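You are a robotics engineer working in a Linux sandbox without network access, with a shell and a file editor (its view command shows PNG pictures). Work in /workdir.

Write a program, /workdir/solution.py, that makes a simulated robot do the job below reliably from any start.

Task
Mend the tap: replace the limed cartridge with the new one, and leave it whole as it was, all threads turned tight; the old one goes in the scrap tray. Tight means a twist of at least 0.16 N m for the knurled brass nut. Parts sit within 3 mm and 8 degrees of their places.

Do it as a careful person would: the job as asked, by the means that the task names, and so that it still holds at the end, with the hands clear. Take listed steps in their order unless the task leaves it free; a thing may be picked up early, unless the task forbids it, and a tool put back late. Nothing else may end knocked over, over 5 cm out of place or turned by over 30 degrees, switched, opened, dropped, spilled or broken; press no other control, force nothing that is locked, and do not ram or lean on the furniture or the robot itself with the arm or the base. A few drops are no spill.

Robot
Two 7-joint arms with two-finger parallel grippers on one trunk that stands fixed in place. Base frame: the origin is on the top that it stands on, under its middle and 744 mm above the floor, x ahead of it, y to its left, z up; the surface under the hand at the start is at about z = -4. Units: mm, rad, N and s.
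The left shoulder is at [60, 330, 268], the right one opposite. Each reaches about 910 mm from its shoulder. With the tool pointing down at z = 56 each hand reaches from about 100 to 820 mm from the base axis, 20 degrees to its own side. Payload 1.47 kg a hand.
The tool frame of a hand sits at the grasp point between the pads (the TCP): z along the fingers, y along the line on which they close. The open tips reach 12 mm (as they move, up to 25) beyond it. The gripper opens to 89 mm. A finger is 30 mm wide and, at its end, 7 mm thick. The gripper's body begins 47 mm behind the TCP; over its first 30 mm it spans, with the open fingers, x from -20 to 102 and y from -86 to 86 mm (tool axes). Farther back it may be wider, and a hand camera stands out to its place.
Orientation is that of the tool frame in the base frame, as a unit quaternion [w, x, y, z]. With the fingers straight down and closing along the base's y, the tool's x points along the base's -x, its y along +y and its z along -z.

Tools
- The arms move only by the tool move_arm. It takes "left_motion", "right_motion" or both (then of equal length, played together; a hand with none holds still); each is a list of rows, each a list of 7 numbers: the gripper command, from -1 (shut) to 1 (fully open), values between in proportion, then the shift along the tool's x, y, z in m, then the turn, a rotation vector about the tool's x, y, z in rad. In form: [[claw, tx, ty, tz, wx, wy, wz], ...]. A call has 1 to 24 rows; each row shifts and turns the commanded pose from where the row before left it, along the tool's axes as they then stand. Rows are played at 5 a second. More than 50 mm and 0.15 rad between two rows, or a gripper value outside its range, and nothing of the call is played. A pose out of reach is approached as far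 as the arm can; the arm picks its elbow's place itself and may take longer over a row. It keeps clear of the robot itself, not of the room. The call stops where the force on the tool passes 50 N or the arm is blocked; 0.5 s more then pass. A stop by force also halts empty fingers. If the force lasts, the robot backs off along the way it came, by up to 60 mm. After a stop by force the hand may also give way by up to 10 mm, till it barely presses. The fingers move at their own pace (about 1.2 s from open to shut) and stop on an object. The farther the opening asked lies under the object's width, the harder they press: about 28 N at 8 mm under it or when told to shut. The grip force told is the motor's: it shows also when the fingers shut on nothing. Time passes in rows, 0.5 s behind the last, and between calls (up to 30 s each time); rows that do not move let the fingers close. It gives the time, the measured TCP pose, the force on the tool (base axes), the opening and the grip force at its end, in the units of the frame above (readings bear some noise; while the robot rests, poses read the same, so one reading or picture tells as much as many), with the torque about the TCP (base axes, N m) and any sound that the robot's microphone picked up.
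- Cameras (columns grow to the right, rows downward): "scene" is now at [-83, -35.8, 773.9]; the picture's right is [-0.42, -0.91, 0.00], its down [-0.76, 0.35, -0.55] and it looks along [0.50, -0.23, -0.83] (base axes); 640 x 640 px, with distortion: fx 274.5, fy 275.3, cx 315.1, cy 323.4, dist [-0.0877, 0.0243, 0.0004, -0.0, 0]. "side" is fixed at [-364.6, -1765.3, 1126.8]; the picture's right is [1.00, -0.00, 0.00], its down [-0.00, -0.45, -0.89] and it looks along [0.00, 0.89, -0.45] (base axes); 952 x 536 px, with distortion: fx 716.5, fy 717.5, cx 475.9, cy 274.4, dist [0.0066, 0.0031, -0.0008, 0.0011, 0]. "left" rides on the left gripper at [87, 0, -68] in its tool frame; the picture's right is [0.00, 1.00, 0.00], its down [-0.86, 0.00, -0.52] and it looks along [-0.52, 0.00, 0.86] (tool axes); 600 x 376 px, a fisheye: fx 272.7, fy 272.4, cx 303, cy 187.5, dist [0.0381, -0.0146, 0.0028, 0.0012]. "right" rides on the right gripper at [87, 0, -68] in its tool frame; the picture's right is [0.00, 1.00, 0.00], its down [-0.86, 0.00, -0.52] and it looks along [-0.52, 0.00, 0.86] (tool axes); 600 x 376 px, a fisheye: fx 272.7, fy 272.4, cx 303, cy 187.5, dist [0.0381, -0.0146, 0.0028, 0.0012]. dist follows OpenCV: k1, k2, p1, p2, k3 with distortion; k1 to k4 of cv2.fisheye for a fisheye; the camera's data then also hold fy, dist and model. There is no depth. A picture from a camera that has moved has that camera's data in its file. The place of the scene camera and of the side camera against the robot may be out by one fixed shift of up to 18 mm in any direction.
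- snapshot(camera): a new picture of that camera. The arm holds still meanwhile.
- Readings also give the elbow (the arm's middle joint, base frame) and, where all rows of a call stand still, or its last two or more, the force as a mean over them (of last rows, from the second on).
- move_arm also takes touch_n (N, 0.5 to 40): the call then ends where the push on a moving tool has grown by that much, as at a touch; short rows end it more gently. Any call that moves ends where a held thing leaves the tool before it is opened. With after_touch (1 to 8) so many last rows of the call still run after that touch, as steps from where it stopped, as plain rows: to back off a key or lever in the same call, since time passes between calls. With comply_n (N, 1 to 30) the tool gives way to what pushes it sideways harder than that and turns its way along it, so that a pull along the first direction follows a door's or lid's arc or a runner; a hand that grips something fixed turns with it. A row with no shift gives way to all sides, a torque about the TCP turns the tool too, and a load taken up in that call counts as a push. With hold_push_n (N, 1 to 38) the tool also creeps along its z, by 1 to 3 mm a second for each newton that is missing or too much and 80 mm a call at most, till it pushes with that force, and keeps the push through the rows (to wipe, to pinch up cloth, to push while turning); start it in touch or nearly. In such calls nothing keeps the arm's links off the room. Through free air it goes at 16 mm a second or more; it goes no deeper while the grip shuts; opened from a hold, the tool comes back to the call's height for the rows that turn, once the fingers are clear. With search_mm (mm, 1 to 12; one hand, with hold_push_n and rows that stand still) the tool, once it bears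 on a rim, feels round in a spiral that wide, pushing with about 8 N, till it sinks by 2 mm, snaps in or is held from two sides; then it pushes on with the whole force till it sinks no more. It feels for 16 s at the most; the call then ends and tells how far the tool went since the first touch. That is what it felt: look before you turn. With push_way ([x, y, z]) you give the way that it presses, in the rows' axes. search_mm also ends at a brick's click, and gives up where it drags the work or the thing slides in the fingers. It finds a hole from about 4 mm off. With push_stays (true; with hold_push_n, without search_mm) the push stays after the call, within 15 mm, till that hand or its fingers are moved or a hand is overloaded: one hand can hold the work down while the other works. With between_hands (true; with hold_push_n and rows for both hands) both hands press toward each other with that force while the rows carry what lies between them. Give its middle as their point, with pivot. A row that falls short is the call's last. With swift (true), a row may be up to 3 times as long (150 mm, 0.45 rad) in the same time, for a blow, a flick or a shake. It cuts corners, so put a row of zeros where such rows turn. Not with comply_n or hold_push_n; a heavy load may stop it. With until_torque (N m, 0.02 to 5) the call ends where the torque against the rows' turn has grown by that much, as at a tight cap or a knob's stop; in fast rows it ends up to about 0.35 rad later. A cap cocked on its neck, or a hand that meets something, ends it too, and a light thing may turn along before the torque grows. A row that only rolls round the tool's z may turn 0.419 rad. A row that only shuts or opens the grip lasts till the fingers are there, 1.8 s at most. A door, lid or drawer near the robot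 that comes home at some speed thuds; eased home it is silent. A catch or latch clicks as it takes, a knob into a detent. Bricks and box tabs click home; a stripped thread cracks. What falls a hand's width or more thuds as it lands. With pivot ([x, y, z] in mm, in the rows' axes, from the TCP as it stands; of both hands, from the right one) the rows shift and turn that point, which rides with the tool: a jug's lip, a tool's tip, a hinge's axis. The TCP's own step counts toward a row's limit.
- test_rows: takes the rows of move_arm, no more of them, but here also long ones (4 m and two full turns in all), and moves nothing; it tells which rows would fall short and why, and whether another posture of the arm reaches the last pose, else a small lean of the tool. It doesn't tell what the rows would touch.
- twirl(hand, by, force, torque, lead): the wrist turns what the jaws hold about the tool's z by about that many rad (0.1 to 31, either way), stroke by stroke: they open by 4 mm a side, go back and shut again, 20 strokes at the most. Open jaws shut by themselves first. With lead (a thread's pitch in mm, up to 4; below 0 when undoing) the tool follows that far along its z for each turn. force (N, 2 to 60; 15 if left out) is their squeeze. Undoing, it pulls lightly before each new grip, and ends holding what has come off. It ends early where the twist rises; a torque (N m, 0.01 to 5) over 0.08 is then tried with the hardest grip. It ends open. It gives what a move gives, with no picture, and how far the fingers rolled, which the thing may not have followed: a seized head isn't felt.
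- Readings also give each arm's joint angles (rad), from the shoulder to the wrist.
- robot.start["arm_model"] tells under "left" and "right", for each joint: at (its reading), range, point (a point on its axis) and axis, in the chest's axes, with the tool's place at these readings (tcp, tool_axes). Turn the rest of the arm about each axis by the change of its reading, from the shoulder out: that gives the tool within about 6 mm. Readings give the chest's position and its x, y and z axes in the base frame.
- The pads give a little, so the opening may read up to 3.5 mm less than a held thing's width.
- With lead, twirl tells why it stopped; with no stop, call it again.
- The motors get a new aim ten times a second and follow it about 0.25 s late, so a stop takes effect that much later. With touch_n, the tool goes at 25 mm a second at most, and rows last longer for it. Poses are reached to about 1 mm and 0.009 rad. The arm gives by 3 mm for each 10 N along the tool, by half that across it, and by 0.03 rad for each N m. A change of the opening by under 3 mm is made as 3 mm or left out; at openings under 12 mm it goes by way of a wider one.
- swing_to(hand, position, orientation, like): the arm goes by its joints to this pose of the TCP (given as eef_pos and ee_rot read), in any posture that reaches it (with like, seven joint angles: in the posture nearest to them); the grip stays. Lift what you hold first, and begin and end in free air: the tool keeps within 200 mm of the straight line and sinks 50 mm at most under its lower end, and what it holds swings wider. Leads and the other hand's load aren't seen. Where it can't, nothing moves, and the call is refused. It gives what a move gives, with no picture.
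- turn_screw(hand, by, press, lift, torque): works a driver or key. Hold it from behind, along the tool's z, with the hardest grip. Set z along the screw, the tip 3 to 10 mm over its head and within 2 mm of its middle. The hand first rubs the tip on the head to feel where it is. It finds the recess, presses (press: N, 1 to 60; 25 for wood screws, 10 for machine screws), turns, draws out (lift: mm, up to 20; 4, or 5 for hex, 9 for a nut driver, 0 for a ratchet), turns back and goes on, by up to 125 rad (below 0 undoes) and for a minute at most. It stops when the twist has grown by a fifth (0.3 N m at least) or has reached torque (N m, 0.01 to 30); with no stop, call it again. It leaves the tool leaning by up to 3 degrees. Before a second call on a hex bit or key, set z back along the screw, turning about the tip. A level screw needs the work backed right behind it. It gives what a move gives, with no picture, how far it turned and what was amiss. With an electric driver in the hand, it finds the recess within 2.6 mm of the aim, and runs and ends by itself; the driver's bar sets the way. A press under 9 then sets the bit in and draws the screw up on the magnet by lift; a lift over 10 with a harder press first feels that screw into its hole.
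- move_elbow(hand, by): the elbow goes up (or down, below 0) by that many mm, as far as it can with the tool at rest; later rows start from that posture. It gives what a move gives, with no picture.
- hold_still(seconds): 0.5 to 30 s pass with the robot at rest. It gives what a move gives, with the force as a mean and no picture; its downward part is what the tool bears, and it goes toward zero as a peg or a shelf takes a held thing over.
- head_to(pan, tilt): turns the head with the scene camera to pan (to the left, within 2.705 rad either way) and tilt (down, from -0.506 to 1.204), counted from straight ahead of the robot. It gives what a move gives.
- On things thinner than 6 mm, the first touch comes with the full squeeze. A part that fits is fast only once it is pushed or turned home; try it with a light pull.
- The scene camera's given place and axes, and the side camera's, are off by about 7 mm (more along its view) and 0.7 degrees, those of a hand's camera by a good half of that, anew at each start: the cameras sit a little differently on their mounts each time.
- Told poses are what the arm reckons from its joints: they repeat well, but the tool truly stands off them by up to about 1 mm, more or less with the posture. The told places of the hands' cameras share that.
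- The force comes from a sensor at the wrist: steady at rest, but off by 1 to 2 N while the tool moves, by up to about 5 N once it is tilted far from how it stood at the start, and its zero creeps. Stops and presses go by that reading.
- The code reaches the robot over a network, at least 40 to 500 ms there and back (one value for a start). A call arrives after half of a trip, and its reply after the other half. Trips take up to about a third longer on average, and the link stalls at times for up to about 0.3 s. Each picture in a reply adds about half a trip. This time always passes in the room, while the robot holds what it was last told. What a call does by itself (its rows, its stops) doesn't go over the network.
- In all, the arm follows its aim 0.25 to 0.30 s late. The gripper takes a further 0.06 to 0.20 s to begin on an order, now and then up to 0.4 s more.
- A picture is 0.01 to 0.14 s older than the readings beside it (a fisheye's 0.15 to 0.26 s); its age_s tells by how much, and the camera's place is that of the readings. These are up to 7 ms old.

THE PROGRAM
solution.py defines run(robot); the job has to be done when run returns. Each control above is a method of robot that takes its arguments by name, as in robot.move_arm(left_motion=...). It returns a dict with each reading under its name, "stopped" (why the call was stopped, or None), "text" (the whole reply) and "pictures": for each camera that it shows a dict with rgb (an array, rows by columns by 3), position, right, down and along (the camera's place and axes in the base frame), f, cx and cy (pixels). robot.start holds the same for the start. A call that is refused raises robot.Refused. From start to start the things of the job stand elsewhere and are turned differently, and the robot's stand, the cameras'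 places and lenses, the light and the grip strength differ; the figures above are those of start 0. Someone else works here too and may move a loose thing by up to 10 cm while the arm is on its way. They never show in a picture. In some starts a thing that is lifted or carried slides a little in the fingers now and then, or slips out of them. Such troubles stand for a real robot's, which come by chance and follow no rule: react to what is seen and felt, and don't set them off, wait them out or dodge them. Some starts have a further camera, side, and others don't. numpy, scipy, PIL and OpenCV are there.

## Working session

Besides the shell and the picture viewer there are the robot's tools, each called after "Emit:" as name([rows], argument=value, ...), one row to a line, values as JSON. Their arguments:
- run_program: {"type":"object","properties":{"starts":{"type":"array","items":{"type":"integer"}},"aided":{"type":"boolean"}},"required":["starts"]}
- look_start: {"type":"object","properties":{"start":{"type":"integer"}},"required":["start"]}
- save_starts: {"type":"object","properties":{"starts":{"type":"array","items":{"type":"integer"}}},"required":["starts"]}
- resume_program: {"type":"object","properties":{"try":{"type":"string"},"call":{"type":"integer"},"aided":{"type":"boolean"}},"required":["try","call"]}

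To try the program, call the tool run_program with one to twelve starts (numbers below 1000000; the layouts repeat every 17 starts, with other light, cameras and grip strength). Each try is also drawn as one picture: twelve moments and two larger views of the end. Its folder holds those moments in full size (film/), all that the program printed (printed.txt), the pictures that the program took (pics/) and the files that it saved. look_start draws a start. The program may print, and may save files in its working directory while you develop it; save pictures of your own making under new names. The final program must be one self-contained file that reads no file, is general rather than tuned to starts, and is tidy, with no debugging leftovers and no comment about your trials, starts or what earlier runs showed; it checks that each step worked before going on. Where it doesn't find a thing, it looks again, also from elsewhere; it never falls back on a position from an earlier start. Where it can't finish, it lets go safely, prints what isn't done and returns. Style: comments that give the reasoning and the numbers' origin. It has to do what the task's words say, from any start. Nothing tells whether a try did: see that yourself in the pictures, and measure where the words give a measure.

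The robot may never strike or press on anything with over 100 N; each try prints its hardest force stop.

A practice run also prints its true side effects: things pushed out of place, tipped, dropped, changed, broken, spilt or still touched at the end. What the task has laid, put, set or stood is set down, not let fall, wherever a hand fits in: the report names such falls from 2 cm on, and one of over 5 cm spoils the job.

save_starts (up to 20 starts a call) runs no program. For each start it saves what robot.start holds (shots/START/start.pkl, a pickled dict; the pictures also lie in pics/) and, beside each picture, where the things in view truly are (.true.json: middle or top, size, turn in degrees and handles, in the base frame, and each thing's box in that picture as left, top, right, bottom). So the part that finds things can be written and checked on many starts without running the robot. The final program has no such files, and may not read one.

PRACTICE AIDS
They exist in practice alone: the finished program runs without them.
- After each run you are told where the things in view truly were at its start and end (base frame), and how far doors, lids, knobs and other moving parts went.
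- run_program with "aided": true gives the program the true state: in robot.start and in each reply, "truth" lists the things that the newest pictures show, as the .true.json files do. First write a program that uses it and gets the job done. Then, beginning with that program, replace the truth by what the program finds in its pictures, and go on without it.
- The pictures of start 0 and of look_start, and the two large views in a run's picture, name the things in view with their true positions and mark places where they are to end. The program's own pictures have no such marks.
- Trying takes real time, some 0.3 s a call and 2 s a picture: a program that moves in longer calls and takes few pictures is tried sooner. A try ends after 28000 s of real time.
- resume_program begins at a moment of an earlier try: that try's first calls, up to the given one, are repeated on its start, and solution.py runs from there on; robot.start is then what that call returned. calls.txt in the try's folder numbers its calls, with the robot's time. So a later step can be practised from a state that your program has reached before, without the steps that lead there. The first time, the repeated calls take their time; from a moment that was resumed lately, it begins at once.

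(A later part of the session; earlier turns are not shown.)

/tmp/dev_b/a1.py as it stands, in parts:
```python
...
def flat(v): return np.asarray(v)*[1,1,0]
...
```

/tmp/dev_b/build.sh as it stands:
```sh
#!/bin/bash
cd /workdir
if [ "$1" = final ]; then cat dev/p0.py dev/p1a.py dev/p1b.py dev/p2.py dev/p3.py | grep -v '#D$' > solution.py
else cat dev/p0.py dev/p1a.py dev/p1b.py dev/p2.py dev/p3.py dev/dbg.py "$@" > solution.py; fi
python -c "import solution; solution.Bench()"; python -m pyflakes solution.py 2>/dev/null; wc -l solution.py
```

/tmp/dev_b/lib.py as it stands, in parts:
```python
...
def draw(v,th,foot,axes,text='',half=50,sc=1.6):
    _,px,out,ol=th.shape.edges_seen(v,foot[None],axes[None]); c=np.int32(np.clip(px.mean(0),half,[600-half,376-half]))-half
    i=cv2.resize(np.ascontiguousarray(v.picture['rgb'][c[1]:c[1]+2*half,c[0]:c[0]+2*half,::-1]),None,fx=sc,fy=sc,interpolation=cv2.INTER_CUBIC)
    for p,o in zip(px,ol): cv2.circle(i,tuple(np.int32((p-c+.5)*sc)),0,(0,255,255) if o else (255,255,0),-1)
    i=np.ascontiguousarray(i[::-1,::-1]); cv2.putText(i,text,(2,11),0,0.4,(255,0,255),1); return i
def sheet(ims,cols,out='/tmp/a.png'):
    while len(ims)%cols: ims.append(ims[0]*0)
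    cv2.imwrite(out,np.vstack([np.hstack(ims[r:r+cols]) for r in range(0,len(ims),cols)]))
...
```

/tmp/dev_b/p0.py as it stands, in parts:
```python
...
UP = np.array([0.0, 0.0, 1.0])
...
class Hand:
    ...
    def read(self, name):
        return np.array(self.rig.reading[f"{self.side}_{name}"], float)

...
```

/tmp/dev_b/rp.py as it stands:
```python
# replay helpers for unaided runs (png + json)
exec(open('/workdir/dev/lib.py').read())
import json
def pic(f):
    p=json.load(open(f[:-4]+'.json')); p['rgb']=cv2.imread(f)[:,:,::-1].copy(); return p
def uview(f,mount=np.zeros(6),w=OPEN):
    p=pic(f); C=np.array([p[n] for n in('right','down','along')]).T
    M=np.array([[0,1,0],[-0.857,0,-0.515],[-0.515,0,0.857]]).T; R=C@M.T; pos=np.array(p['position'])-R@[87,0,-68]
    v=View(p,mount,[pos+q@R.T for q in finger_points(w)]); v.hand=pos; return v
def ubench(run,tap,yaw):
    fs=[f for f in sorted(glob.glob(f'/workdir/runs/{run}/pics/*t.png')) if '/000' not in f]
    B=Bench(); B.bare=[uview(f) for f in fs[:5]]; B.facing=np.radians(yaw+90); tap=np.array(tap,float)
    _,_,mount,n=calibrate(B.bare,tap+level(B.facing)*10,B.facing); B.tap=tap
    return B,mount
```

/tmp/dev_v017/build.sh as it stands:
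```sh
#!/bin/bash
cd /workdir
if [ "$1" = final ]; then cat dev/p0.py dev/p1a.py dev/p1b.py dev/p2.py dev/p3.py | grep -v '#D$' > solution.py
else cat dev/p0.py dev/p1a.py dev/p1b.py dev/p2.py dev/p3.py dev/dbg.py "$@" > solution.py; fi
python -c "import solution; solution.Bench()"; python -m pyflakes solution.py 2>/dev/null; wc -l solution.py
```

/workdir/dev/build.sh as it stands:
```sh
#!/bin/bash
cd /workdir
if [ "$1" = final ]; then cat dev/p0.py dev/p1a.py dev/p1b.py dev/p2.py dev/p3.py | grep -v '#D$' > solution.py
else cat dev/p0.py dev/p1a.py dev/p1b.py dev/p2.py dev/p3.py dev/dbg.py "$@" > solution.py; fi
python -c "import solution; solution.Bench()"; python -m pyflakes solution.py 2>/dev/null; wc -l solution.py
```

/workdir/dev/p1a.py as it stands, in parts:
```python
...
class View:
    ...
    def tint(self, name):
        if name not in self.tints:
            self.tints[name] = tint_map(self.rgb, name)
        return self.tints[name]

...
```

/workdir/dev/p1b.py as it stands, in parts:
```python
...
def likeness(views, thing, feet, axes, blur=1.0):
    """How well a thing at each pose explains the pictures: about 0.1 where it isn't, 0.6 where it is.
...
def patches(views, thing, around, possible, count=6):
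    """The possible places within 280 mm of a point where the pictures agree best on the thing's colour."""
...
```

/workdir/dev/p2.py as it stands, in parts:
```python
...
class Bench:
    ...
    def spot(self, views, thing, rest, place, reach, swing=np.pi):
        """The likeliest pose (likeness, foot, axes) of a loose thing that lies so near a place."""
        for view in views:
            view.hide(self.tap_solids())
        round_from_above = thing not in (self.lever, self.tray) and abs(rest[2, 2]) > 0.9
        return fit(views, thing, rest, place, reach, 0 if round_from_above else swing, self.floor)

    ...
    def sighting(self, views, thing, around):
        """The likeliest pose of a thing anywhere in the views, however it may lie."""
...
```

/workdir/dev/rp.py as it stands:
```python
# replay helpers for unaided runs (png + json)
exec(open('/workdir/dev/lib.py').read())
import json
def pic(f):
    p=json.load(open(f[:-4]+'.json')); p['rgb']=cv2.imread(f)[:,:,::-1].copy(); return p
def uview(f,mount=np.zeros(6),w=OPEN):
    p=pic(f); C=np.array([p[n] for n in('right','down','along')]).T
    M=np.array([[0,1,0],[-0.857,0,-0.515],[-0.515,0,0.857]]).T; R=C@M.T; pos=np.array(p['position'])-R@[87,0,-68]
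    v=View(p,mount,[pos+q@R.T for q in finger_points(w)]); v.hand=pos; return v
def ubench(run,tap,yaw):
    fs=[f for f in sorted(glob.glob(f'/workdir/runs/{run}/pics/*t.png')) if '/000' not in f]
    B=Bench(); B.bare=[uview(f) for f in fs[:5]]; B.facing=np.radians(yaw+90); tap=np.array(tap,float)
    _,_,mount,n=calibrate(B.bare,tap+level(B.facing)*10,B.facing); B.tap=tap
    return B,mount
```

```bash
cd /workdir && for d in runs/041_*; do echo "== $d"; grep -E "^(Trying|Stopped|The tap|SIGHT lever)" $d/printed.txt | cut -c1-70; grep -E "lever|AIMED" $d/printed.txt | tail -5 | sed -E 's/ M \[[^]]*\]//; s/, /,/g; s/ in \[[^]]*\]//; s/ t [0-9.]+ [lr] \[[^]]*\]//' | cut -c1-130 | grep -v "^AIM "; done; dev/build.sh final; awk 'length>109' solution.py; cp solution.py dev/final_c.py
```

```text
== runs/041_start212
Trying again: the nut slipped in the fingers.
The tap is mended and whole, and the limed cartridge is in the scrap t
TOUCH lever gap 1.0 off [0. 0. 0.] yaw 178 F [-0.2,-0.7,1.1] w 32.0  | lever [239.0,-189.0,139.0] y-94.0 t0 []
take yaw 178 F [0.3,-0.2,1.0] w 16.0  | lever [239.0,-191.0,138.0] y-92.0 t3 []
HOME lever -0.4 yaw 178 F [-7.2,-5.7,23.4] w 0.0  | lever [239.0,-190.0,138.0] y-92.0 t0 ['heard: snap']
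AIMED -0.9644509710188705
== runs/041_start213
Trying again: the cover is not where it was.
The tap is mended and whole, and the limed cartridge is in the scrap t
TOUCH lever gap 1.0 off [0. 0. 0.] yaw 124 F [0.3,-0.6,1.1] w 31.9  | lever [409.0,218.0,144.0] y-147.0 t0 []
take yaw 124 F [0.7,-0.7,0.4] w 16.1  | lever [408.0,218.0,144.0] y-146.0 t3 []
HOME lever -0.3 yaw 124 F [-6.5,3.7,28.7] w 0.0  | lever [409.0,217.0,143.0] y-146.0 t0 ['heard: snap']
AIMED 0.562524681333891
== runs/041_start215
The tap is mended and whole, and the limed cartridge is in the scrap t
TOUCH lever gap 1.1 off [0. 0. 0.] yaw -172 F [-0.2,-0.1,0.5] w 31.8  | lever [329.0,-180.0,137.0] y-81.0 t0 []
take yaw -172 F [0.5,-0.6,0.4] w 16.3  | lever [328.0,-179.0,137.0] y-83.0 t3 []
HOME lever -0.3 yaw -172 F [-7.3,-3.7,24.1] w 0.0  | lever [329.0,-180.0,136.0] y-83.0 t0 ['heard: snap']
AIMED -0.46593296533894735
== runs/041_start58203
The tap is mended and whole, and the limed cartridge is in the scrap t
TOUCH lever gap 1.4 off [0. 0. 0.] yaw 173 F [0.3,-0.3,1.0] w 31.9  | lever [273.0,-126.0,137.0] y-95.0 t1 []
take yaw 173 F [-0.1,-1.0,0.2] w 16.0  | lever [273.0,-124.0,137.0] y-97.0 t3 []
HOME lever -0.2 yaw 173 F [-5.2,-4.3,19.1] w 0.0  | lever [273.0,-125.0,136.0] y-97.0 t0 ['heard: snap']
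AIMED 1.434101603277607
1612 solution.py
```

Emit:
run_program(starts=[300,301,302,303,304,305,306,307,308,309,310,313])

```text
start 300: the program ran to its end; ended at 753 s after 389 calls; force stops 0; side effects: none; picture: runs/042_start300/film.png
truly, at the start (base frame, mm): new cartridge middle [404.0, -210.0, 48.0], turned -160.0 degrees; chrome tap cover middle [288.0, -34.0, 101.0], turned -82.0 degrees; black tap lever middle [259.0, -38.0, 141.0], turned -82.0 degrees; scrap tray top [260.0, -205.0, 12.0], turned -82.0 degrees; basin tap body middle [264.0, -38.0, 50.0], turned -82.0 degrees; tap leaflet middle [565.0, 73.0, 129.0], turned -87.0 degrees; tap work board middle [298.0, -33.0, 9.0], turned -82.0 degrees; scrap tray middle [260.0, -205.0, 21.0], turned -82.0 degrees
truly, at the end (base frame, mm): new cartridge middle [288.0, -34.0, 108.0], turned 172.0 degrees; chrome tap cover middle [288.0, -34.0, 101.0], turned -59.0 degrees; black tap lever middle [259.0, -38.0, 141.0], turned -83.0 degrees; limed cartridge middle [264.0, -201.0, 52.0], turned 114.0 degrees; scrap tray top [260.0, -204.0, 12.0], turned -82.0 degrees; scrap tray middle [260.0, -204.0, 21.0], turned -82.0 degrees; basin tap body middle [264.0, -37.0, 50.0], turned -82.0 degrees; tap work board middle [298.0, -33.0, 9.0], turned -82.0 degrees
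The tap is mended and whole, and the limed cartridge is in the scrap tray.

start 301: the program ran to its end; ended at 736 s after 385 calls; force stops 0; side effects: none; picture: runs/042_start301/film.png
truly, at the start (base frame, mm): new cartridge middle [431.0, -216.0, 48.0], turned 82.0 degrees; chrome tap cover middle [303.0, -128.0, 101.0], turned -98.0 degrees; black tap lever middle [274.0, -124.0, 141.0], turned -98.0 degrees; scrap tray top [230.0, -285.0, 12.0], turned -98.0 degrees; basin tap body middle [278.0, -125.0, 50.0], turned -98.0 degrees; tap work board middle [313.0, -130.0, 9.0], turned -98.0 degrees; scrap tray middle [230.0, -285.0, 21.0], turned -98.0 degrees; tap leaflet middle [581.0, -181.0, 129.0], turned -95.0 degrees
truly, at the end (base frame, mm): new cartridge middle [303.0, -128.0, 108.0], turned 43.0 degrees; chrome tap cover middle [303.0, -128.0, 101.0], turned -108.0 degrees; black tap lever middle [274.0, -124.0, 141.0], turned -99.0 degrees; limed cartridge middle [221.0, -286.0, 52.0], turned 95.0 degrees; scrap tray top [230.0, -284.0, 12.0], turned -98.0 degrees; scrap tray middle [230.0, -284.0, 21.0], turned -98.0 degrees; basin tap body middle [278.0, -125.0, 50.0], turned -98.0 degrees; tap work board middle [313.0, -130.0, 9.0], turned -98.0 degrees; water jug middle [311.0, 699.0, 169.0], turned -78.0 degrees; tap leaflet middle [581.0, -181.0, 129.0], turned -95.0 degrees; steamer tank lid middle [532.0, 748.0, 211.0], turned to -0.0 degrees (shut 0.0, open 115.0); facial steamer middle [550.0, 745.0, 225.0], turned -98.0 degrees
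truly, parts that move: steamer tank lid turns from 0 (shut) to 115 (open) degrees: -0 at the start, -0 to -0 on the way, -0 at the end; steamer switch turns from 0 (shut) to 16 (open) degrees: -0 at the start, -0 to -0 on the way, -0 at the end
The tap is mended and whole, and the limed cartridge is in the scrap tray.

start 302: the program ran to its end; ended at 845 s after 448 calls; force stops 0; side effects: none; picture: runs/042_start302/film.png
truly, at the start (base frame, mm): new cartridge middle [345.0, -184.0, 43.0], turned 82.0 degrees; chrome tap cover middle [257.0, -84.0, 96.0], turned -85.0 degrees; black tap lever middle [228.0, -87.0, 136.0], turned -85.0 degrees; scrap tray top [248.0, -228.0, 8.0], turned 21.0 degrees; tap leaflet middle [540.0, -80.0, 125.0], turned -88.0 degrees; basin tap body middle [233.0, -86.0, 46.0], turned -85.0 degrees; tap work board middle [267.0, -84.0, 5.0], turned -85.0 degrees; scrap tray middle [248.0, -228.0, 17.0], turned 21.0 degrees
truly, at the end (base frame, mm): new cartridge middle [258.0, -84.0, 103.0], turned 44.0 degrees; chrome tap cover middle [257.0, -84.0, 96.0], turned -120.0 degrees; black tap lever middle [228.0, -86.0, 136.0], turned -86.0 degrees; limed cartridge middle [249.0, -226.0, 47.0], turned 111.0 degrees; scrap tray top [248.0, -227.0, 8.0], turned 21.0 degrees; scrap tray middle [248.0, -227.0, 17.0], turned 21.0 degrees; basin tap body middle [233.0, -86.0, 46.0], turned -86.0 degrees; tap work board middle [268.0, -83.0, 5.0], turned -85.0 degrees; tap leaflet middle [540.0, -80.0, 125.0], turned -88.0 degrees; steamer tank lid middle [287.0, 821.0, 207.0], turned to -0.0 degrees (shut 0.0, open 115.0); facial steamer plug middle [491.0, 787.0, 207.0], turned -85.0 degrees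; water jug middle [83.0, 724.0, 165.0], turned -65.0 degrees; facial steamer middle [306.0, 822.0, 221.0], turned -85.0 degrees
truly, parts that move: steamer tank lid turns from 0 (shut) to 115 (open) degrees: -0 at the start, -0 to -0 on the way, -0 at the end
Trying again: the lever slipped in the fingers.
Trying again: the fingers did not get hold of the lever.
The tap is mended and whole, and the limed cartridge is in the scrap tray.

start 303: the program ran to its end; ended at 628 s after 388 calls; force stops 0; side effects: none; picture: runs/042_start303/film.png
truly, at the start (base frame, mm): new cartridge middle [368.0, 18.0, 41.0], turned 176.0 degrees; chrome tap cover middle [377.0, 167.0, 94.0], turned -137.0 degrees; black tap lever middle [357.0, 189.0, 134.0], turned -137.0 degrees; scrap tray top [251.0, 66.0, 6.0], turned -10.0 degrees; tap leaflet middle [553.0, -47.0, 123.0], turned -140.0 degrees; scrap tray middle [251.0, 66.0, 15.0], turned -10.0 degrees; basin tap body middle [361.0, 186.0, 44.0], turned -137.0 degrees; tap work board middle [384.0, 160.0, 3.0], turned -137.0 degrees
truly, at the end (base frame, mm): new cartridge middle [378.0, 168.0, 101.0], turned 128.0 degrees; chrome tap cover middle [378.0, 168.0, 94.0], turned 166.0 degrees; black tap lever middle [358.0, 189.0, 134.0], turned -137.0 degrees; limed cartridge middle [253.0, 64.0, 45.0], turned 81.0 degrees; scrap tray top [251.0, 66.0, 6.0], turned -10.0 degrees; scrap tray middle [251.0, 66.0, 15.0], turned -10.0 degrees; basin tap body middle [361.0, 186.0, 44.0], turned -137.0 degrees; tap work board middle [384.0, 160.0, 3.0], turned -137.0 degrees; tap leaflet middle [553.0, -47.0, 123.0], turned -140.0 degrees
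The tap is mended and whole, and the limed cartridge is in the scrap tray.

start 304: the program ran to its end; ended at 637 s after 397 calls; force stops 0; side effects: none; picture: runs/042_start304/film.png
truly, at the start (base frame, mm): new cartridge middle [509.0, 227.0, 47.0], turned -102.0 degrees; chrome tap cover middle [415.0, 200.0, 100.0], turned -140.0 degrees; black tap lever middle [396.0, 223.0, 140.0], turned -140.0 degrees; scrap tray top [256.0, 133.0, 12.0], turned -140.0 degrees; basin tap body middle [399.0, 219.0, 50.0], turned -140.0 degrees; tap leaflet middle [533.0, -46.0, 128.0], turned -143.0 degrees; scrap tray middle [256.0, 133.0, 20.0], turned -140.0 degrees; tap work board middle [422.0, 192.0, 9.0], turned -140.0 degrees
truly, at the end (base frame, mm): new cartridge middle [415.0, 200.0, 107.0], turned -138.0 degrees; chrome tap cover middle [415.0, 200.0, 100.0], turned -160.0 degrees; black tap lever middle [396.0, 223.0, 140.0], turned -141.0 degrees; limed cartridge middle [265.0, 127.0, 51.0], turned 55.0 degrees; scrap tray top [256.0, 133.0, 12.0], turned -140.0 degrees; scrap tray middle [256.0, 133.0, 20.0], turned -140.0 degrees; basin tap body middle [399.0, 219.0, 50.0], turned -141.0 degrees; tap work board middle [422.0, 192.0, 9.0], turned -140.0 degrees; tap leaflet middle [533.0, -46.0, 128.0], turned -143.0 degrees
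The tap is mended and whole, and the limed cartridge is in the scrap tray.

start 305: the program ran to its end; ended at 671 s after 377 calls; force stops 0; side effects: none; picture: runs/042_start305/film.png
truly, at the start (base frame, mm): new cartridge middle [323.0, -279.0, 45.0], turned -176.0 degrees; chrome tap cover middle [247.0, -83.0, 98.0], turned -89.0 degrees; black tap lever middle [217.0, -83.0, 138.0], turned -89.0 degrees; scrap tray top [212.0, -233.0, 10.0], turned -55.0 degrees; tap leaflet middle [526.0, -190.0, 127.0], turned -89.0 degrees; basin tap body middle [222.0, -83.0, 48.0], turned -89.0 degrees; tap work board middle [257.0, -82.0, 7.0], turned -89.0 degrees
truly, at the end (base frame, mm): new cartridge middle [246.0, -82.0, 105.0], turned -156.0 degrees; chrome tap cover middle [246.0, -82.0, 98.0], turned -77.0 degrees; black tap lever middle [217.0, -84.0, 138.0], turned -88.0 degrees; limed cartridge middle [203.0, -240.0, 49.0], turned 140.0 degrees; scrap tray top [212.0, -233.0, 10.0], turned -55.0 degrees; basin tap body middle [222.0, -83.0, 48.0], turned -89.0 degrees; scrap tray middle [212.0, -233.0, 19.0], turned -55.0 degrees; tap work board middle [257.0, -82.0, 7.0], turned -89.0 degrees; tap leaflet middle [526.0, -190.0, 127.0], turned -89.0 degrees; steamer tank lid middle [329.0, 819.0, 209.0], turned to -0.0 degrees (shut 0.0, open 115.0); water jug middle [120.0, 735.0, 167.0], turned -69.0 degrees; facial steamer middle [348.0, 820.0, 223.0], turned -89.0 degrees
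truly, parts that move: steamer tank lid turns from 0 (shut) to 115 (open) degrees: -0 at the start, -0 to -0 on the way, -0 at the end
The tap is mended and whole, and the limed cartridge is in the scrap tray.

start 306: the program ran to its end; ended at 654 s after 376 calls; force stops 0; side effects: none; picture: runs/042_start306/film.png
truly, at the start (base frame, mm): new cartridge middle [382.0, -273.0, 49.0], turned 80.0 degrees; chrome tap cover middle [266.0, -102.0, 102.0], turned -76.0 degrees; black tap lever middle [237.0, -110.0, 142.0], turned -76.0 degrees; scrap tray top [258.0, -275.0, 14.0], turned -76.0 degrees; tap leaflet middle [528.0, -71.0, 131.0], turned -78.0 degrees; basin tap body middle [241.0, -108.0, 52.0], turned -76.0 degrees; tap work board middle [275.0, -100.0, 11.0], turned -76.0 degrees; scrap tray middle [258.0, -275.0, 23.0], turned -76.0 degrees; red t-shirt middle [378.0, -714.0, 30.0], its own corners (two of the hem, then the upper outer ends) [[302.0, -738.0, -1.0], [370.0, -712.0, -1.0], [449.0, -797.0, -1.0], [305.0, -653.0, -1.0]], the middle of its top edge [464.0, -715.0, 3.0], 21% lying open
truly, at the end (base frame, mm): new cartridge middle [266.0, -102.0, 109.0], turned 95.0 degrees; chrome tap cover middle [265.0, -102.0, 102.0], turned -31.0 degrees; black tap lever middle [237.0, -109.0, 142.0], turned -76.0 degrees; limed cartridge middle [259.0, -274.0, 53.0], turned 138.0 degrees; scrap tray top [258.0, -274.0, 14.0], turned -76.0 degrees; scrap tray middle [258.0, -274.0, 23.0], turned -76.0 degrees; basin tap body middle [241.0, -108.0, 52.0], turned -76.0 degrees; tap work board middle [275.0, -100.0, 11.0], turned -76.0 degrees; tap leaflet middle [528.0, -71.0, 131.0], turned -78.0 degrees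; facial steamer plug middle [349.0, 796.0, 213.0], turned -76.0 degrees; steamer tank lid middle [142.0, 795.0, 213.0], turned to -0.0 degrees (shut 0.0, open 115.0); facial steamer cord middle [290.0, 779.0, 118.0]
truly, parts that move: steamer tank lid turns from 0 (shut) to 115 (open) degrees: -0 at the start, -0 to -0 on the way, -0 at the end
The tap is mended and whole, and the limed cartridge is in the scrap tray.

start 307: the program ran to its end; ended at 1217 s after 625 calls; force stops 0; side effects: none; picture: runs/042_start307/film.png
truly, at the start (base frame, mm): new cartridge middle [391.0, -274.0, 47.0], turned -57.0 degrees; chrome tap cover middle [249.0, -154.0, 100.0], turned -80.0 degrees; black tap lever middle [220.0, -159.0, 140.0], turned -80.0 degrees; scrap tray top [283.0, -296.0, 12.0], turned -89.0 degrees; scrap tray middle [283.0, -296.0, 20.0], turned -89.0 degrees; tap leaflet middle [542.0, -179.0, 128.0], turned -74.0 degrees; basin tap body middle [225.0, -158.0, 50.0], turned -80.0 degrees; tap work board middle [259.0, -152.0, 9.0], turned -80.0 degrees
truly, at the end (base frame, mm): new cartridge middle [250.0, -154.0, 107.0], turned 42.0 degrees; knurled brass nut middle [250.0, -154.0, 99.0], turned 99.0 degrees; chrome tap cover middle [275.0, 34.0, 30.0], turned -81.0 degrees; black tap lever middle [149.0, 28.0, 17.0], turned -114.0 degrees; limed cartridge middle [286.0, -295.0, 51.0], turned 133.0 degrees; scrap tray top [283.0, -296.0, 12.0], turned -89.0 degrees; scrap tray middle [283.0, -296.0, 20.0], turned -89.0 degrees; basin tap body middle [225.0, -158.0, 50.0], turned -79.0 degrees; tap leaflet middle [542.0, -179.0, 128.0], turned -74.0 degrees; tap work board middle [259.0, -152.0,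 9.0], turned -80.0 degrees; facial steamer plug middle [392.0, 737.0, 211.0], turned -80.0 degrees; steamer tank lid middle [186.0, 749.0, 211.0], turned to -0.0 degrees (shut 0.0, open 115.0); facial steamer cord middle [331.0, 723.0, 115.0]; facial steamer middle [204.0, 753.0, 225.0], turned -80.0 degrees; water jug middle [-8.0, 632.0, 168.0], turned -60.0 degrees
truly, parts that move: steamer tank lid turns from 0 (shut) to 115 (open) degrees: -0 at the start, -0 to -0 on the way, -0 at the end; steamer switch turns from 0 (shut) to 16 (open) degrees: -0 at the start, -0 to -0 on the way, -0 at the end
Trying again: the lever slipped in the fingers.
Trying again: the cover is not where it was.
Trying again: the cover is nowhere to be seen.
Trying again: the cover is nowhere to be seen.
Trying again: the cover is nowhere to be seen.
Trying again: the cover is nowhere to be seen.
Trying again: the cover is nowhere to be seen.
Trying again: the cover is nowhere to be seen.
Trying again: the cover is nowhere to be seen.
Trying again: the cover is nowhere to be seen.
Stopped: the cover is nowhere to be seen.
Not done: put on the cover, put on the lever, see that the limed cartridge is in the tray

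start 308: the program ran to its end; ended at 735 s after 388 calls; force stops 0; side effects: none; picture: runs/042_start308/film.png
truly, at the start (base frame, mm): new cartridge middle [388.0, -277.0, 47.0], turned -34.0 degrees; chrome tap cover middle [281.0, -133.0, 100.0], turned -78.0 degrees; black tap lever middle [252.0, -139.0, 140.0], turned -78.0 degrees; limed cartridge middle [281.0, -133.0, 107.0], turned -78.0 degrees; scrap tray top [265.0, -304.0, 12.0], turned -78.0 degrees; basin tap body middle [256.0, -138.0, 50.0], turned -78.0 degrees; tap leaflet middle [525.0, 27.0, 129.0], turned -78.0 degrees; tap work board middle [290.0, -131.0, 9.0], turned -78.0 degrees; scrap tray middle [265.0, -304.0, 21.0], turned -78.0 degrees
truly, at the end (base frame, mm): new cartridge middle [281.0, -132.0, 107.0], turned -30.0 degrees; chrome tap cover middle [281.0, -132.0, 100.0], turned -32.0 degrees; black tap lever middle [252.0, -139.0, 140.0], turned -78.0 degrees; limed cartridge middle [265.0, -303.0, 51.0], turned 136.0 degrees; scrap tray top [266.0, -304.0, 12.0], turned -78.0 degrees; scrap tray middle [266.0, -304.0, 21.0], turned -78.0 degrees; basin tap body middle [256.0, -138.0, 50.0], turned -78.0 degrees; tap work board middle [291.0, -130.0, 9.0], turned -78.0 degrees; facial steamer plug middle [403.0, 761.0, 211.0], turned -78.0 degrees; steamer tank lid middle [196.0, 769.0, 211.0], turned to -0.0 degrees (shut 0.0, open 115.0); facial steamer middle [214.0, 773.0, 225.0], turned -78.0 degrees; facial steamer cord middle [343.0, 746.0, 116.0]; water jug middle [6.0, 648.0, 169.0], turned -58.0 degrees; tap leaflet middle [525.0, 27.0, 129.0], turned -78.0 degrees
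truly, parts that move: steamer tank lid turns from 0 (shut) to 115 (open) degrees: -0 at the start, -0 to -0 on the way, -0 at the end
The tap is mended and whole, and the limed cartridge is in the scrap tray.

start 309: the program ran to its end; ended at 634 s after 397 calls; force stops 0; side effects: none; picture: runs/042_start309/film.png
truly, at the start (base frame, mm): new cartridge middle [410.0, 58.0, 48.0], turned 126.0 degrees; chrome tap cover middle [403.0, 175.0, 101.0], turned -145.0 degrees; black tap lever middle [386.0, 199.0, 141.0], turned -145.0 degrees; scrap tray top [239.0, 122.0, 13.0], turned -145.0 degrees; tap leaflet middle [603.0, -20.0, 129.0], turned -142.0 degrees; basin tap body middle [389.0, 196.0, 51.0], turned -145.0 degrees; tap work board middle [409.0, 167.0, 10.0], turned -145.0 degrees; scrap tray middle [239.0, 122.0, 21.0], turned -145.0 degrees
truly, at the end (base frame, mm): new cartridge middle [404.0, 175.0, 108.0], turned 73.0 degrees; chrome tap cover middle [404.0, 175.0, 101.0], turned -163.0 degrees; black tap lever middle [387.0, 199.0, 141.0], turned -144.0 degrees; limed cartridge middle [247.0, 115.0, 52.0], turned 76.0 degrees; scrap tray top [240.0, 122.0, 13.0], turned -145.0 degrees; scrap tray middle [240.0, 122.0, 21.0], turned -145.0 degrees; basin tap body middle [390.0, 196.0, 51.0], turned -145.0 degrees; tap work board middle [409.0, 167.0, 10.0], turned -145.0 degrees; tap leaflet middle [603.0, -20.0, 129.0], turned -142.0 degrees
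The tap is mended and whole, and the limed cartridge is in the scrap tray.

start 310: the program ran to its end; ended at 724 s after 380 calls; force stops 0; side effects: none; picture: runs/042_start310/film.png
truly, at the start (base frame, mm): new cartridge middle [384.0, 1.0, 44.0], turned -158.0 degrees; chrome tap cover middle [296.0, -18.0, 97.0], turned -80.0 degrees; black tap lever middle [267.0, -23.0, 138.0], turned -80.0 degrees; scrap tray top [288.0, -159.0, 9.0], turned 2.0 degrees; scrap tray middle [288.0, -159.0, 18.0], turned 2.0 degrees; tap leaflet middle [574.0, 65.0, 126.0], turned -82.0 degrees; basin tap body middle [271.0, -22.0, 47.0], turned -80.0 degrees; tap work board middle [306.0, -16.0, 6.0], turned -80.0 degrees
truly, at the end (base frame, mm): new cartridge middle [296.0, -18.0, 105.0], turned 164.0 degrees; chrome tap cover middle [296.0, -18.0, 97.0], turned -18.0 degrees; black tap lever middle [267.0, -23.0, 138.0], turned -79.0 degrees; limed cartridge middle [295.0, -151.0, 48.0], turned 151.0 degrees; scrap tray top [288.0, -159.0, 9.0], turned 2.0 degrees; scrap tray middle [288.0, -159.0, 18.0], turned 2.0 degrees; basin tap body middle [271.0, -22.0, 47.0], turned -80.0 degrees; tap work board middle [306.0, -16.0, 6.0], turned -80.0 degrees; tap leaflet middle [574.0, 65.0, 126.0], turned -82.0 degrees
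The tap is mended and whole, and the limed cartridge is in the scrap tray.

start 313: the program ran to its end; ended at 819 s after 492 calls; force stops 0; side effects: none; picture: runs/042_start313/film.png
truly, at the start (base frame, mm): new cartridge middle [627.0, 165.0, 42.0], turned 12.0 degrees; chrome tap cover middle [532.0, 24.0, 95.0], turned 3.0 degrees; black tap lever middle [534.0, -5.0, 135.0], turned 3.0 degrees; scrap tray top [699.0, -18.0, 6.0], turned 3.0 degrees; tap leaflet middle [594.0, 323.0, 123.0], turned 5.0 degrees; basin tap body middle [533.0, -1.0, 44.0], turned 3.0 degrees; tap work board middle [532.0, 34.0, 3.0], turned 3.0 degrees
truly, at the end (base frame, mm): new cartridge middle [532.0, 24.0, 102.0], turned -16.0 degrees; chrome tap cover middle [532.0, 24.0, 95.0], turned 18.0 degrees; black tap lever middle [534.0, -5.0, 135.0], turned 3.0 degrees; limed cartridge middle [699.0, -22.0, 46.0], turned -110.0 degrees; scrap tray top [699.0, -19.0, 6.0], turned 3.0 degrees; basin tap body middle [533.0, 0.0, 44.0], turned 3.0 degrees; scrap tray middle [699.0, -19.0, 15.0], turned 3.0 degrees; tap work board middle [532.0, 34.0, 3.0], turned 3.0 degrees; tap leaflet middle [594.0, 323.0, 123.0], turned 5.0 degrees
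Trying again: the lever slipped in the fingers.
Trying again: the new cartridge slipped in the fingers.
The tap is mended and whole, and the limed cartridge is in the scrap tray.
```

```bash
cd /workdir && cat > /tmp/a.py <<'E'
exec(open('/workdir/dev/rp.py').read())
run='042_start307'; B,m=ubench(run,[249,-154,8.5],-80)
ids=sorted(int(f.split('/')[-1].split('_')[0]) for f in glob.glob(f'runs/{run}/pics/*_right.png')); print(ids[:50])
i0=len(ids)-108; ims=[];t=[]
for s in [ids[i0-1:i0]]+list(zip(*[iter(ids[i0:i0+12])]*4)):
    V=[uview(f'runs/{run}/pics/{i:03d}_right.png',m) for i in s]
    mer,foot,ax=B.spot(V,B.cover,np.eye(3),np.array([275,34,30.]),8); print(s,round(mer,2),foot.round(),[round(float(likeness([v],B.cover,foot[None],ax[None])[0]),2) for v in V],'bare',likeness(B.bare,B.cover,foot[None],ax[None]))
    if len(s)>1: print('  ',[p.round()[:2].tolist() for p in patches(V,B.cover,flat(V[0].hand)+UP*B.tap[2],B.possible)],B.sighting(V,B.cover,V[0].hand)[:2])
    for v in V:
        if len(ims)<5:
            ims.append(draw(v,B.cover,foot,ax,'',60,1.8)); v.picture=dict(v.picture,rgb=np.uint8(np.dstack([v.tint('chrome')]*3)*255)); t.append(draw(v,B.cover,foot,ax,'',60,1.8))
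sheet(ims+t,5)
E
python /tmp/a.py
```

```text
[0, 5, 7, 9, 12, 14, 38, 40, 43, 45, 48, 50, 53, 55, 75, 86, 89, 91, 93, 109, 169, 171, 173, 175, 177, 181, 183, 185, 187, 189, 208, 242, 253, 256, 259, 261, 263, 265, 270, 275, 319, 322, 346, 350, 414, 417, 419, 421, 423, 427]
[430] 0.3 [274.  33.   8.] [0.3] bare [0.02]
(436, 438, 440, 442) 0.54 [275.  35.   8.] [0.65, 0.62, 0.44, 0.46] bare [0.02]
   [[182.0, -246.0], [366.0, -238.0], [362.0, -194.0], [50.0, 238.0], [342.0, -110.0], [346.0, -154.0]] (np.float64(0.34731594409479877), array([ 379.48, -255.46,   35.  ]))
(444, 446, 448, 450) 0.45 [276.  35.   8.] [0.35, 0.41, 0.44, 0.61] bare [0.02]
   [[370.0, -267.0], [182.0, -251.0], [342.0, -171.0], [362.0, -223.0], [330.0, -115.0], [46.0, 237.0]] (np.float64(0.3854077442967051), array([ 381.27, -252.93,   35.  ]))
(453, 455, 457, 459) 0.08 [281.  32.   8.] [0.31, 0.0, 0.0, 0.0] bare [0.02]
   [[150.0, -342.0], [486.0, -314.0], [498.0, -374.0], [418.0, -38.0], [450.0, -186.0], [422.0, -82.0]] (np.float64(0.3385335930275797), array([413.48, -15.77,  23.  ]))
```

View /tmp/a.png

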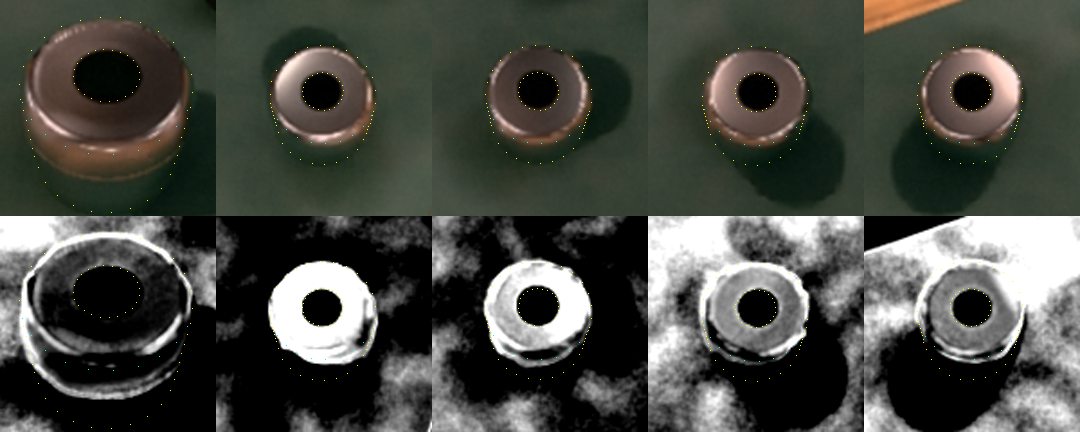

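```bash
cd /workdir; ls; ls dev; cmp solution.py dev/final_c.py && echo same; wc -l dev/p*.py
```

```text
dev
dump.py
pics
runs
shots
solution.py
start0
a1.py
base.py
build.sh
cam.py
chain.sh
col.py
dbg.py
e1.py
e10.py
e2.py
e3.py
e4.py
e5.py
e6.py
e7.py
e8.py
e9.py
ed.py
ev.sh
falses.py
final_a.py
final_b.py
final_c.py
inject.py
inject2.py
lay.pkl
lg.sh
lib.py
links.py
m0.py
mc.py
mc.sh
mkcal.py
mont.py
mp.py
old
p0.py
p1a.py
p1b.py
p2.py
p3.py
rp.py
sights.py
slides.py
stands.py
stills.py
stub.py
sum.py
t1.py
t2.py
same
  319 dev/p0.py
  154 dev/p1a.py
  197 dev/p1b.py
  310 dev/p2.py
  653 dev/p3.py
 1633 total
```

```bash
cd /workdir; cat dev/p1a.py | head -150
```

```text
# ---------------------------------------------------------------- cameras and the board

MAT = np.array([297.0, 127.0])   # half length and half width of the board's green mat
TAP_OFF = 10.0                   # the tap's nest is this far from the mat's middle, spoutward


class View:
    """A picture with its camera, and the solids in front that hide part of it."""

    def __init__(self, picture, mount=np.zeros(6), in_front=()):
        self.picture, self.in_front = picture, in_front
        self.rgb = cv2.GaussianBlur(np.float32(picture["rgb"]), (0, 0), 0.7)
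        # The greenest fiftieth of a picture is mat. Its red is 0.57 to 0.74 of its green, but for a cast.
        red, green, _ = np.moveaxis(cv2.blur(self.rgb, (7, 7)) + 8, -1, 0)
        share = np.percentile(red / green, 2)
        self.rgb[..., 0] *= np.clip(np.clip(share, 0.57, 0.74) / share, 0.82, 1.25)
        self.tints = {}
        self.remount(mount)
        self.hide([])

    def remount(self, mount):
        """Correct the told pose by a turn and a shift, both in the camera's own axes."""
        told = np.array([self.picture[name] for name in ("right", "down", "along")], float).T
        self.axes = told @ turn(mount[:3])
        self.pos = np.array(self.picture["position"], float) + told @ mount[3:]

    def project(self, points):
        lens, k = self.picture, self.picture["dist"]
        local = (points - self.pos) @ self.axes
        radius = norm(local[..., :2], axis=-1) + 1e-9
        angle = np.arctan2(radius, local[..., 2])
        if lens["model"] == "fisheye":
            bent = angle * np.polyval([*k[3::-1], 1], angle ** 2)
        else:
            bent = np.tan(np.minimum(angle, 1.2))
            bent = bent * np.polyval([k[4], k[1], k[0], 1], bent ** 2)
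        focal, centre = [lens["f"], lens["fy"]], [lens["cx"], lens["cy"]]
        return local[..., :2] * (bent / radius)[..., None] * focal + centre

    def hide(self, solids):
        """Mark what can't be seen: outside the round field, behind the hand and behind these."""
        rows, columns = self.rgb.shape[:2]
        clear = np.zeros((rows, columns), np.float32)
        cv2.circle(clear, (columns // 2, rows // 2), columns // 2, 1, -1)
        for points in (*self.in_front, *solids):
            cv2.fillConvexPoly(clear, cv2.convexHull(np.int32(self.project(points))), 0)
        self.field = cv2.erode(clear, np.ones((9, 9)), borderValue=0)

    def shows(self, pixels):
        return self.sample(pixels, self.field) > 0.5

    def tint(self, name):
        if name not in self.tints:
            self.tints[name] = tint_map(self.rgb, name)
        return self.tints[name]

    def sample(self, pixels, image=None):
        """Values of the picture, or of an image made from it, at pixels; 0 outside."""
        image = self.rgb if image is None else image
        spots = np.float32(pixels).reshape(-1, 2)
        rows = np.resize(spots, (len(spots) // 1024 + 1, 1024, 2))   # remap wants a short grid
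        values = cv2.remap(image, rows, None, cv2.INTER_LINEAR).reshape(-1, *image.shape[2:])
        return values[:len(spots)].reshape(pixels.shape[:-1] + image.shape[2:])


def is_mat(rgb):
    """The mat is a dark green in any light: more green than red, and not blue."""
    red, green, blue = np.moveaxis(rgb, -1, 0)
    return (green > 1.1 * red + 2) & (green > 0.82 * blue) & (green < 175) & (red < 130)


def find_mat(views):
    """How well, where and how turned the mat's outline fits a map of the green on the table."""
    cell = 6.0
    ahead = np.array([400.0, 0.0, 7.0])   # amid the arms' reach, a board's thickness over the table
    ticks = np.arange(-110, 111) * cell
    size = tuple(int(2 * half / cell) for half in MAT)
    wider = tuple(cells + 10 for cells in size)
    best = (-1.0, None, None)
    for facing in np.arange(0, np.pi, 0.035):
        grid = ahead + ticks[:, None, None] * level(facing) + ticks[:, None] * level(facing + np.pi / 2)
        green = np.float32(np.any([is_mat(view.sample(view.project(grid))) for view in views], axis=0))
        inside, with_rim = (cv2.boxFilter(green, -1, box, normalize=False, borderType=cv2.BORDER_CONSTANT)
                            for box in (size, wider))
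        merit = (inside - 2 * (with_rim - inside)) / np.prod(size)
        if merit.max() > best[0]:
            best = (merit.max(), grid[np.unravel_index(merit.argmax(), merit.shape)], facing)
    return best


def mat_rim(middle, facing):
    """Points along the mat's rim, and the way out from each."""
    back, left = level(facing), level(facing + np.pi / 2)
    rim = [(middle + sign * out * depth + along * run, sign * out)
           for sign in (-1, 1)
           for out, depth, along, half in ((back, MAT[1], left, MAT[0]), (left, MAT[0], back, MAT[1]))
           for run in np.arange(8 - half, half - 4, 8)]
    return map(np.array, zip(*rim))


def peak_offset(values, index):
    """Where between its samples each row of values peaks, by a parabola through three."""
    rows, index = np.arange(len(values)), np.clip(index, 1, values.shape[1] - 2)
    before, peak, after = (values[rows, index + step] for step in (-1, 0, 1))
    return index + np.clip((after - before) / (2 * (2 * peak - before - after) + 1e-6), -1, 1)


def rim_edges(view, points, outward, reach):
    """Look across the mat's expected rim for the step from green to brighter wood."""
    pixels = view.project(points)
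    along = view.project(points + np.cross(outward, UP)) - pixels
    normal = along[:, ::-1] * [1, -1] / norm(along, axis=1, keepdims=True)
    normal *= np.sign(np.sum(normal * (view.project(points + outward) - pixels), axis=1, keepdims=True))
    steps = np.arange(-reach - 4, reach + 5)
    line = view.sample(pixels[:, None] + steps[:, None] * normal[:, None])
    green, red = is_mat(line), line[..., 0]
    rise = red[:, 5:-3] - red[:, 3:-5]
    edge = (green[:, :-8] & green[:, 1:-7] & ~green[:, 6:-2] & ~green[:, 8:]
            & (rise > 10) & (rise >= np.roll(rise, -1, axis=1)) & (red[:, 5:-3] > 1.5 * red[:, :-8]))
    # Blur lets the bright side of an edge eat about 0.4 px into the dark one.
    offset = peak_offset(rise, edge.argmax(axis=1)) - reach + 0.4
    return edge.any(axis=1), pixels + offset[:, None] * normal, normal


def calibrate(views, middle, facing):
    """Fit the mat's pose, but for its height, and the hand camera's mount to the rim in several views.

    Returns the mat's middle and heading, the mount, and how many rim points fit to half a pixel.
    """
    guess = np.array([*np.zeros(6), *middle[:2], facing])
    # How far each may be off: the mount by the data sheet, the mat by the first look at it.
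    spread = np.array([0.01] * 3 + [5.0] * 3 + [30, 30, 0.1])

    def rim(state):
        for view in views:
            view.remount(state[:6])
        return mat_rim(np.array([*state[6:8], middle[2]]), state[8])

    def misses(state, edges, reach):
        points, _ = rim(state)
        gaps = np.concatenate([np.sum((view.project(points) - pixels) * normal, axis=1)[seen]
                               for view, (seen, pixels, normal) in zip(views, edges)])
        # The arc tangent keeps edges that aren't the rim from pulling.
        return np.r_[np.arctan(4 * gaps / reach), (state - guess) / spread]

    state = guess
    for reach in (30, 16, 8, 4, 3):
        points, outward = rim(state)
        edges = [rim_edges(view, points, outward, reach) for view in views]
        state = least_squares(misses, state, x_scale=spread, args=(edges, reach)).x
```

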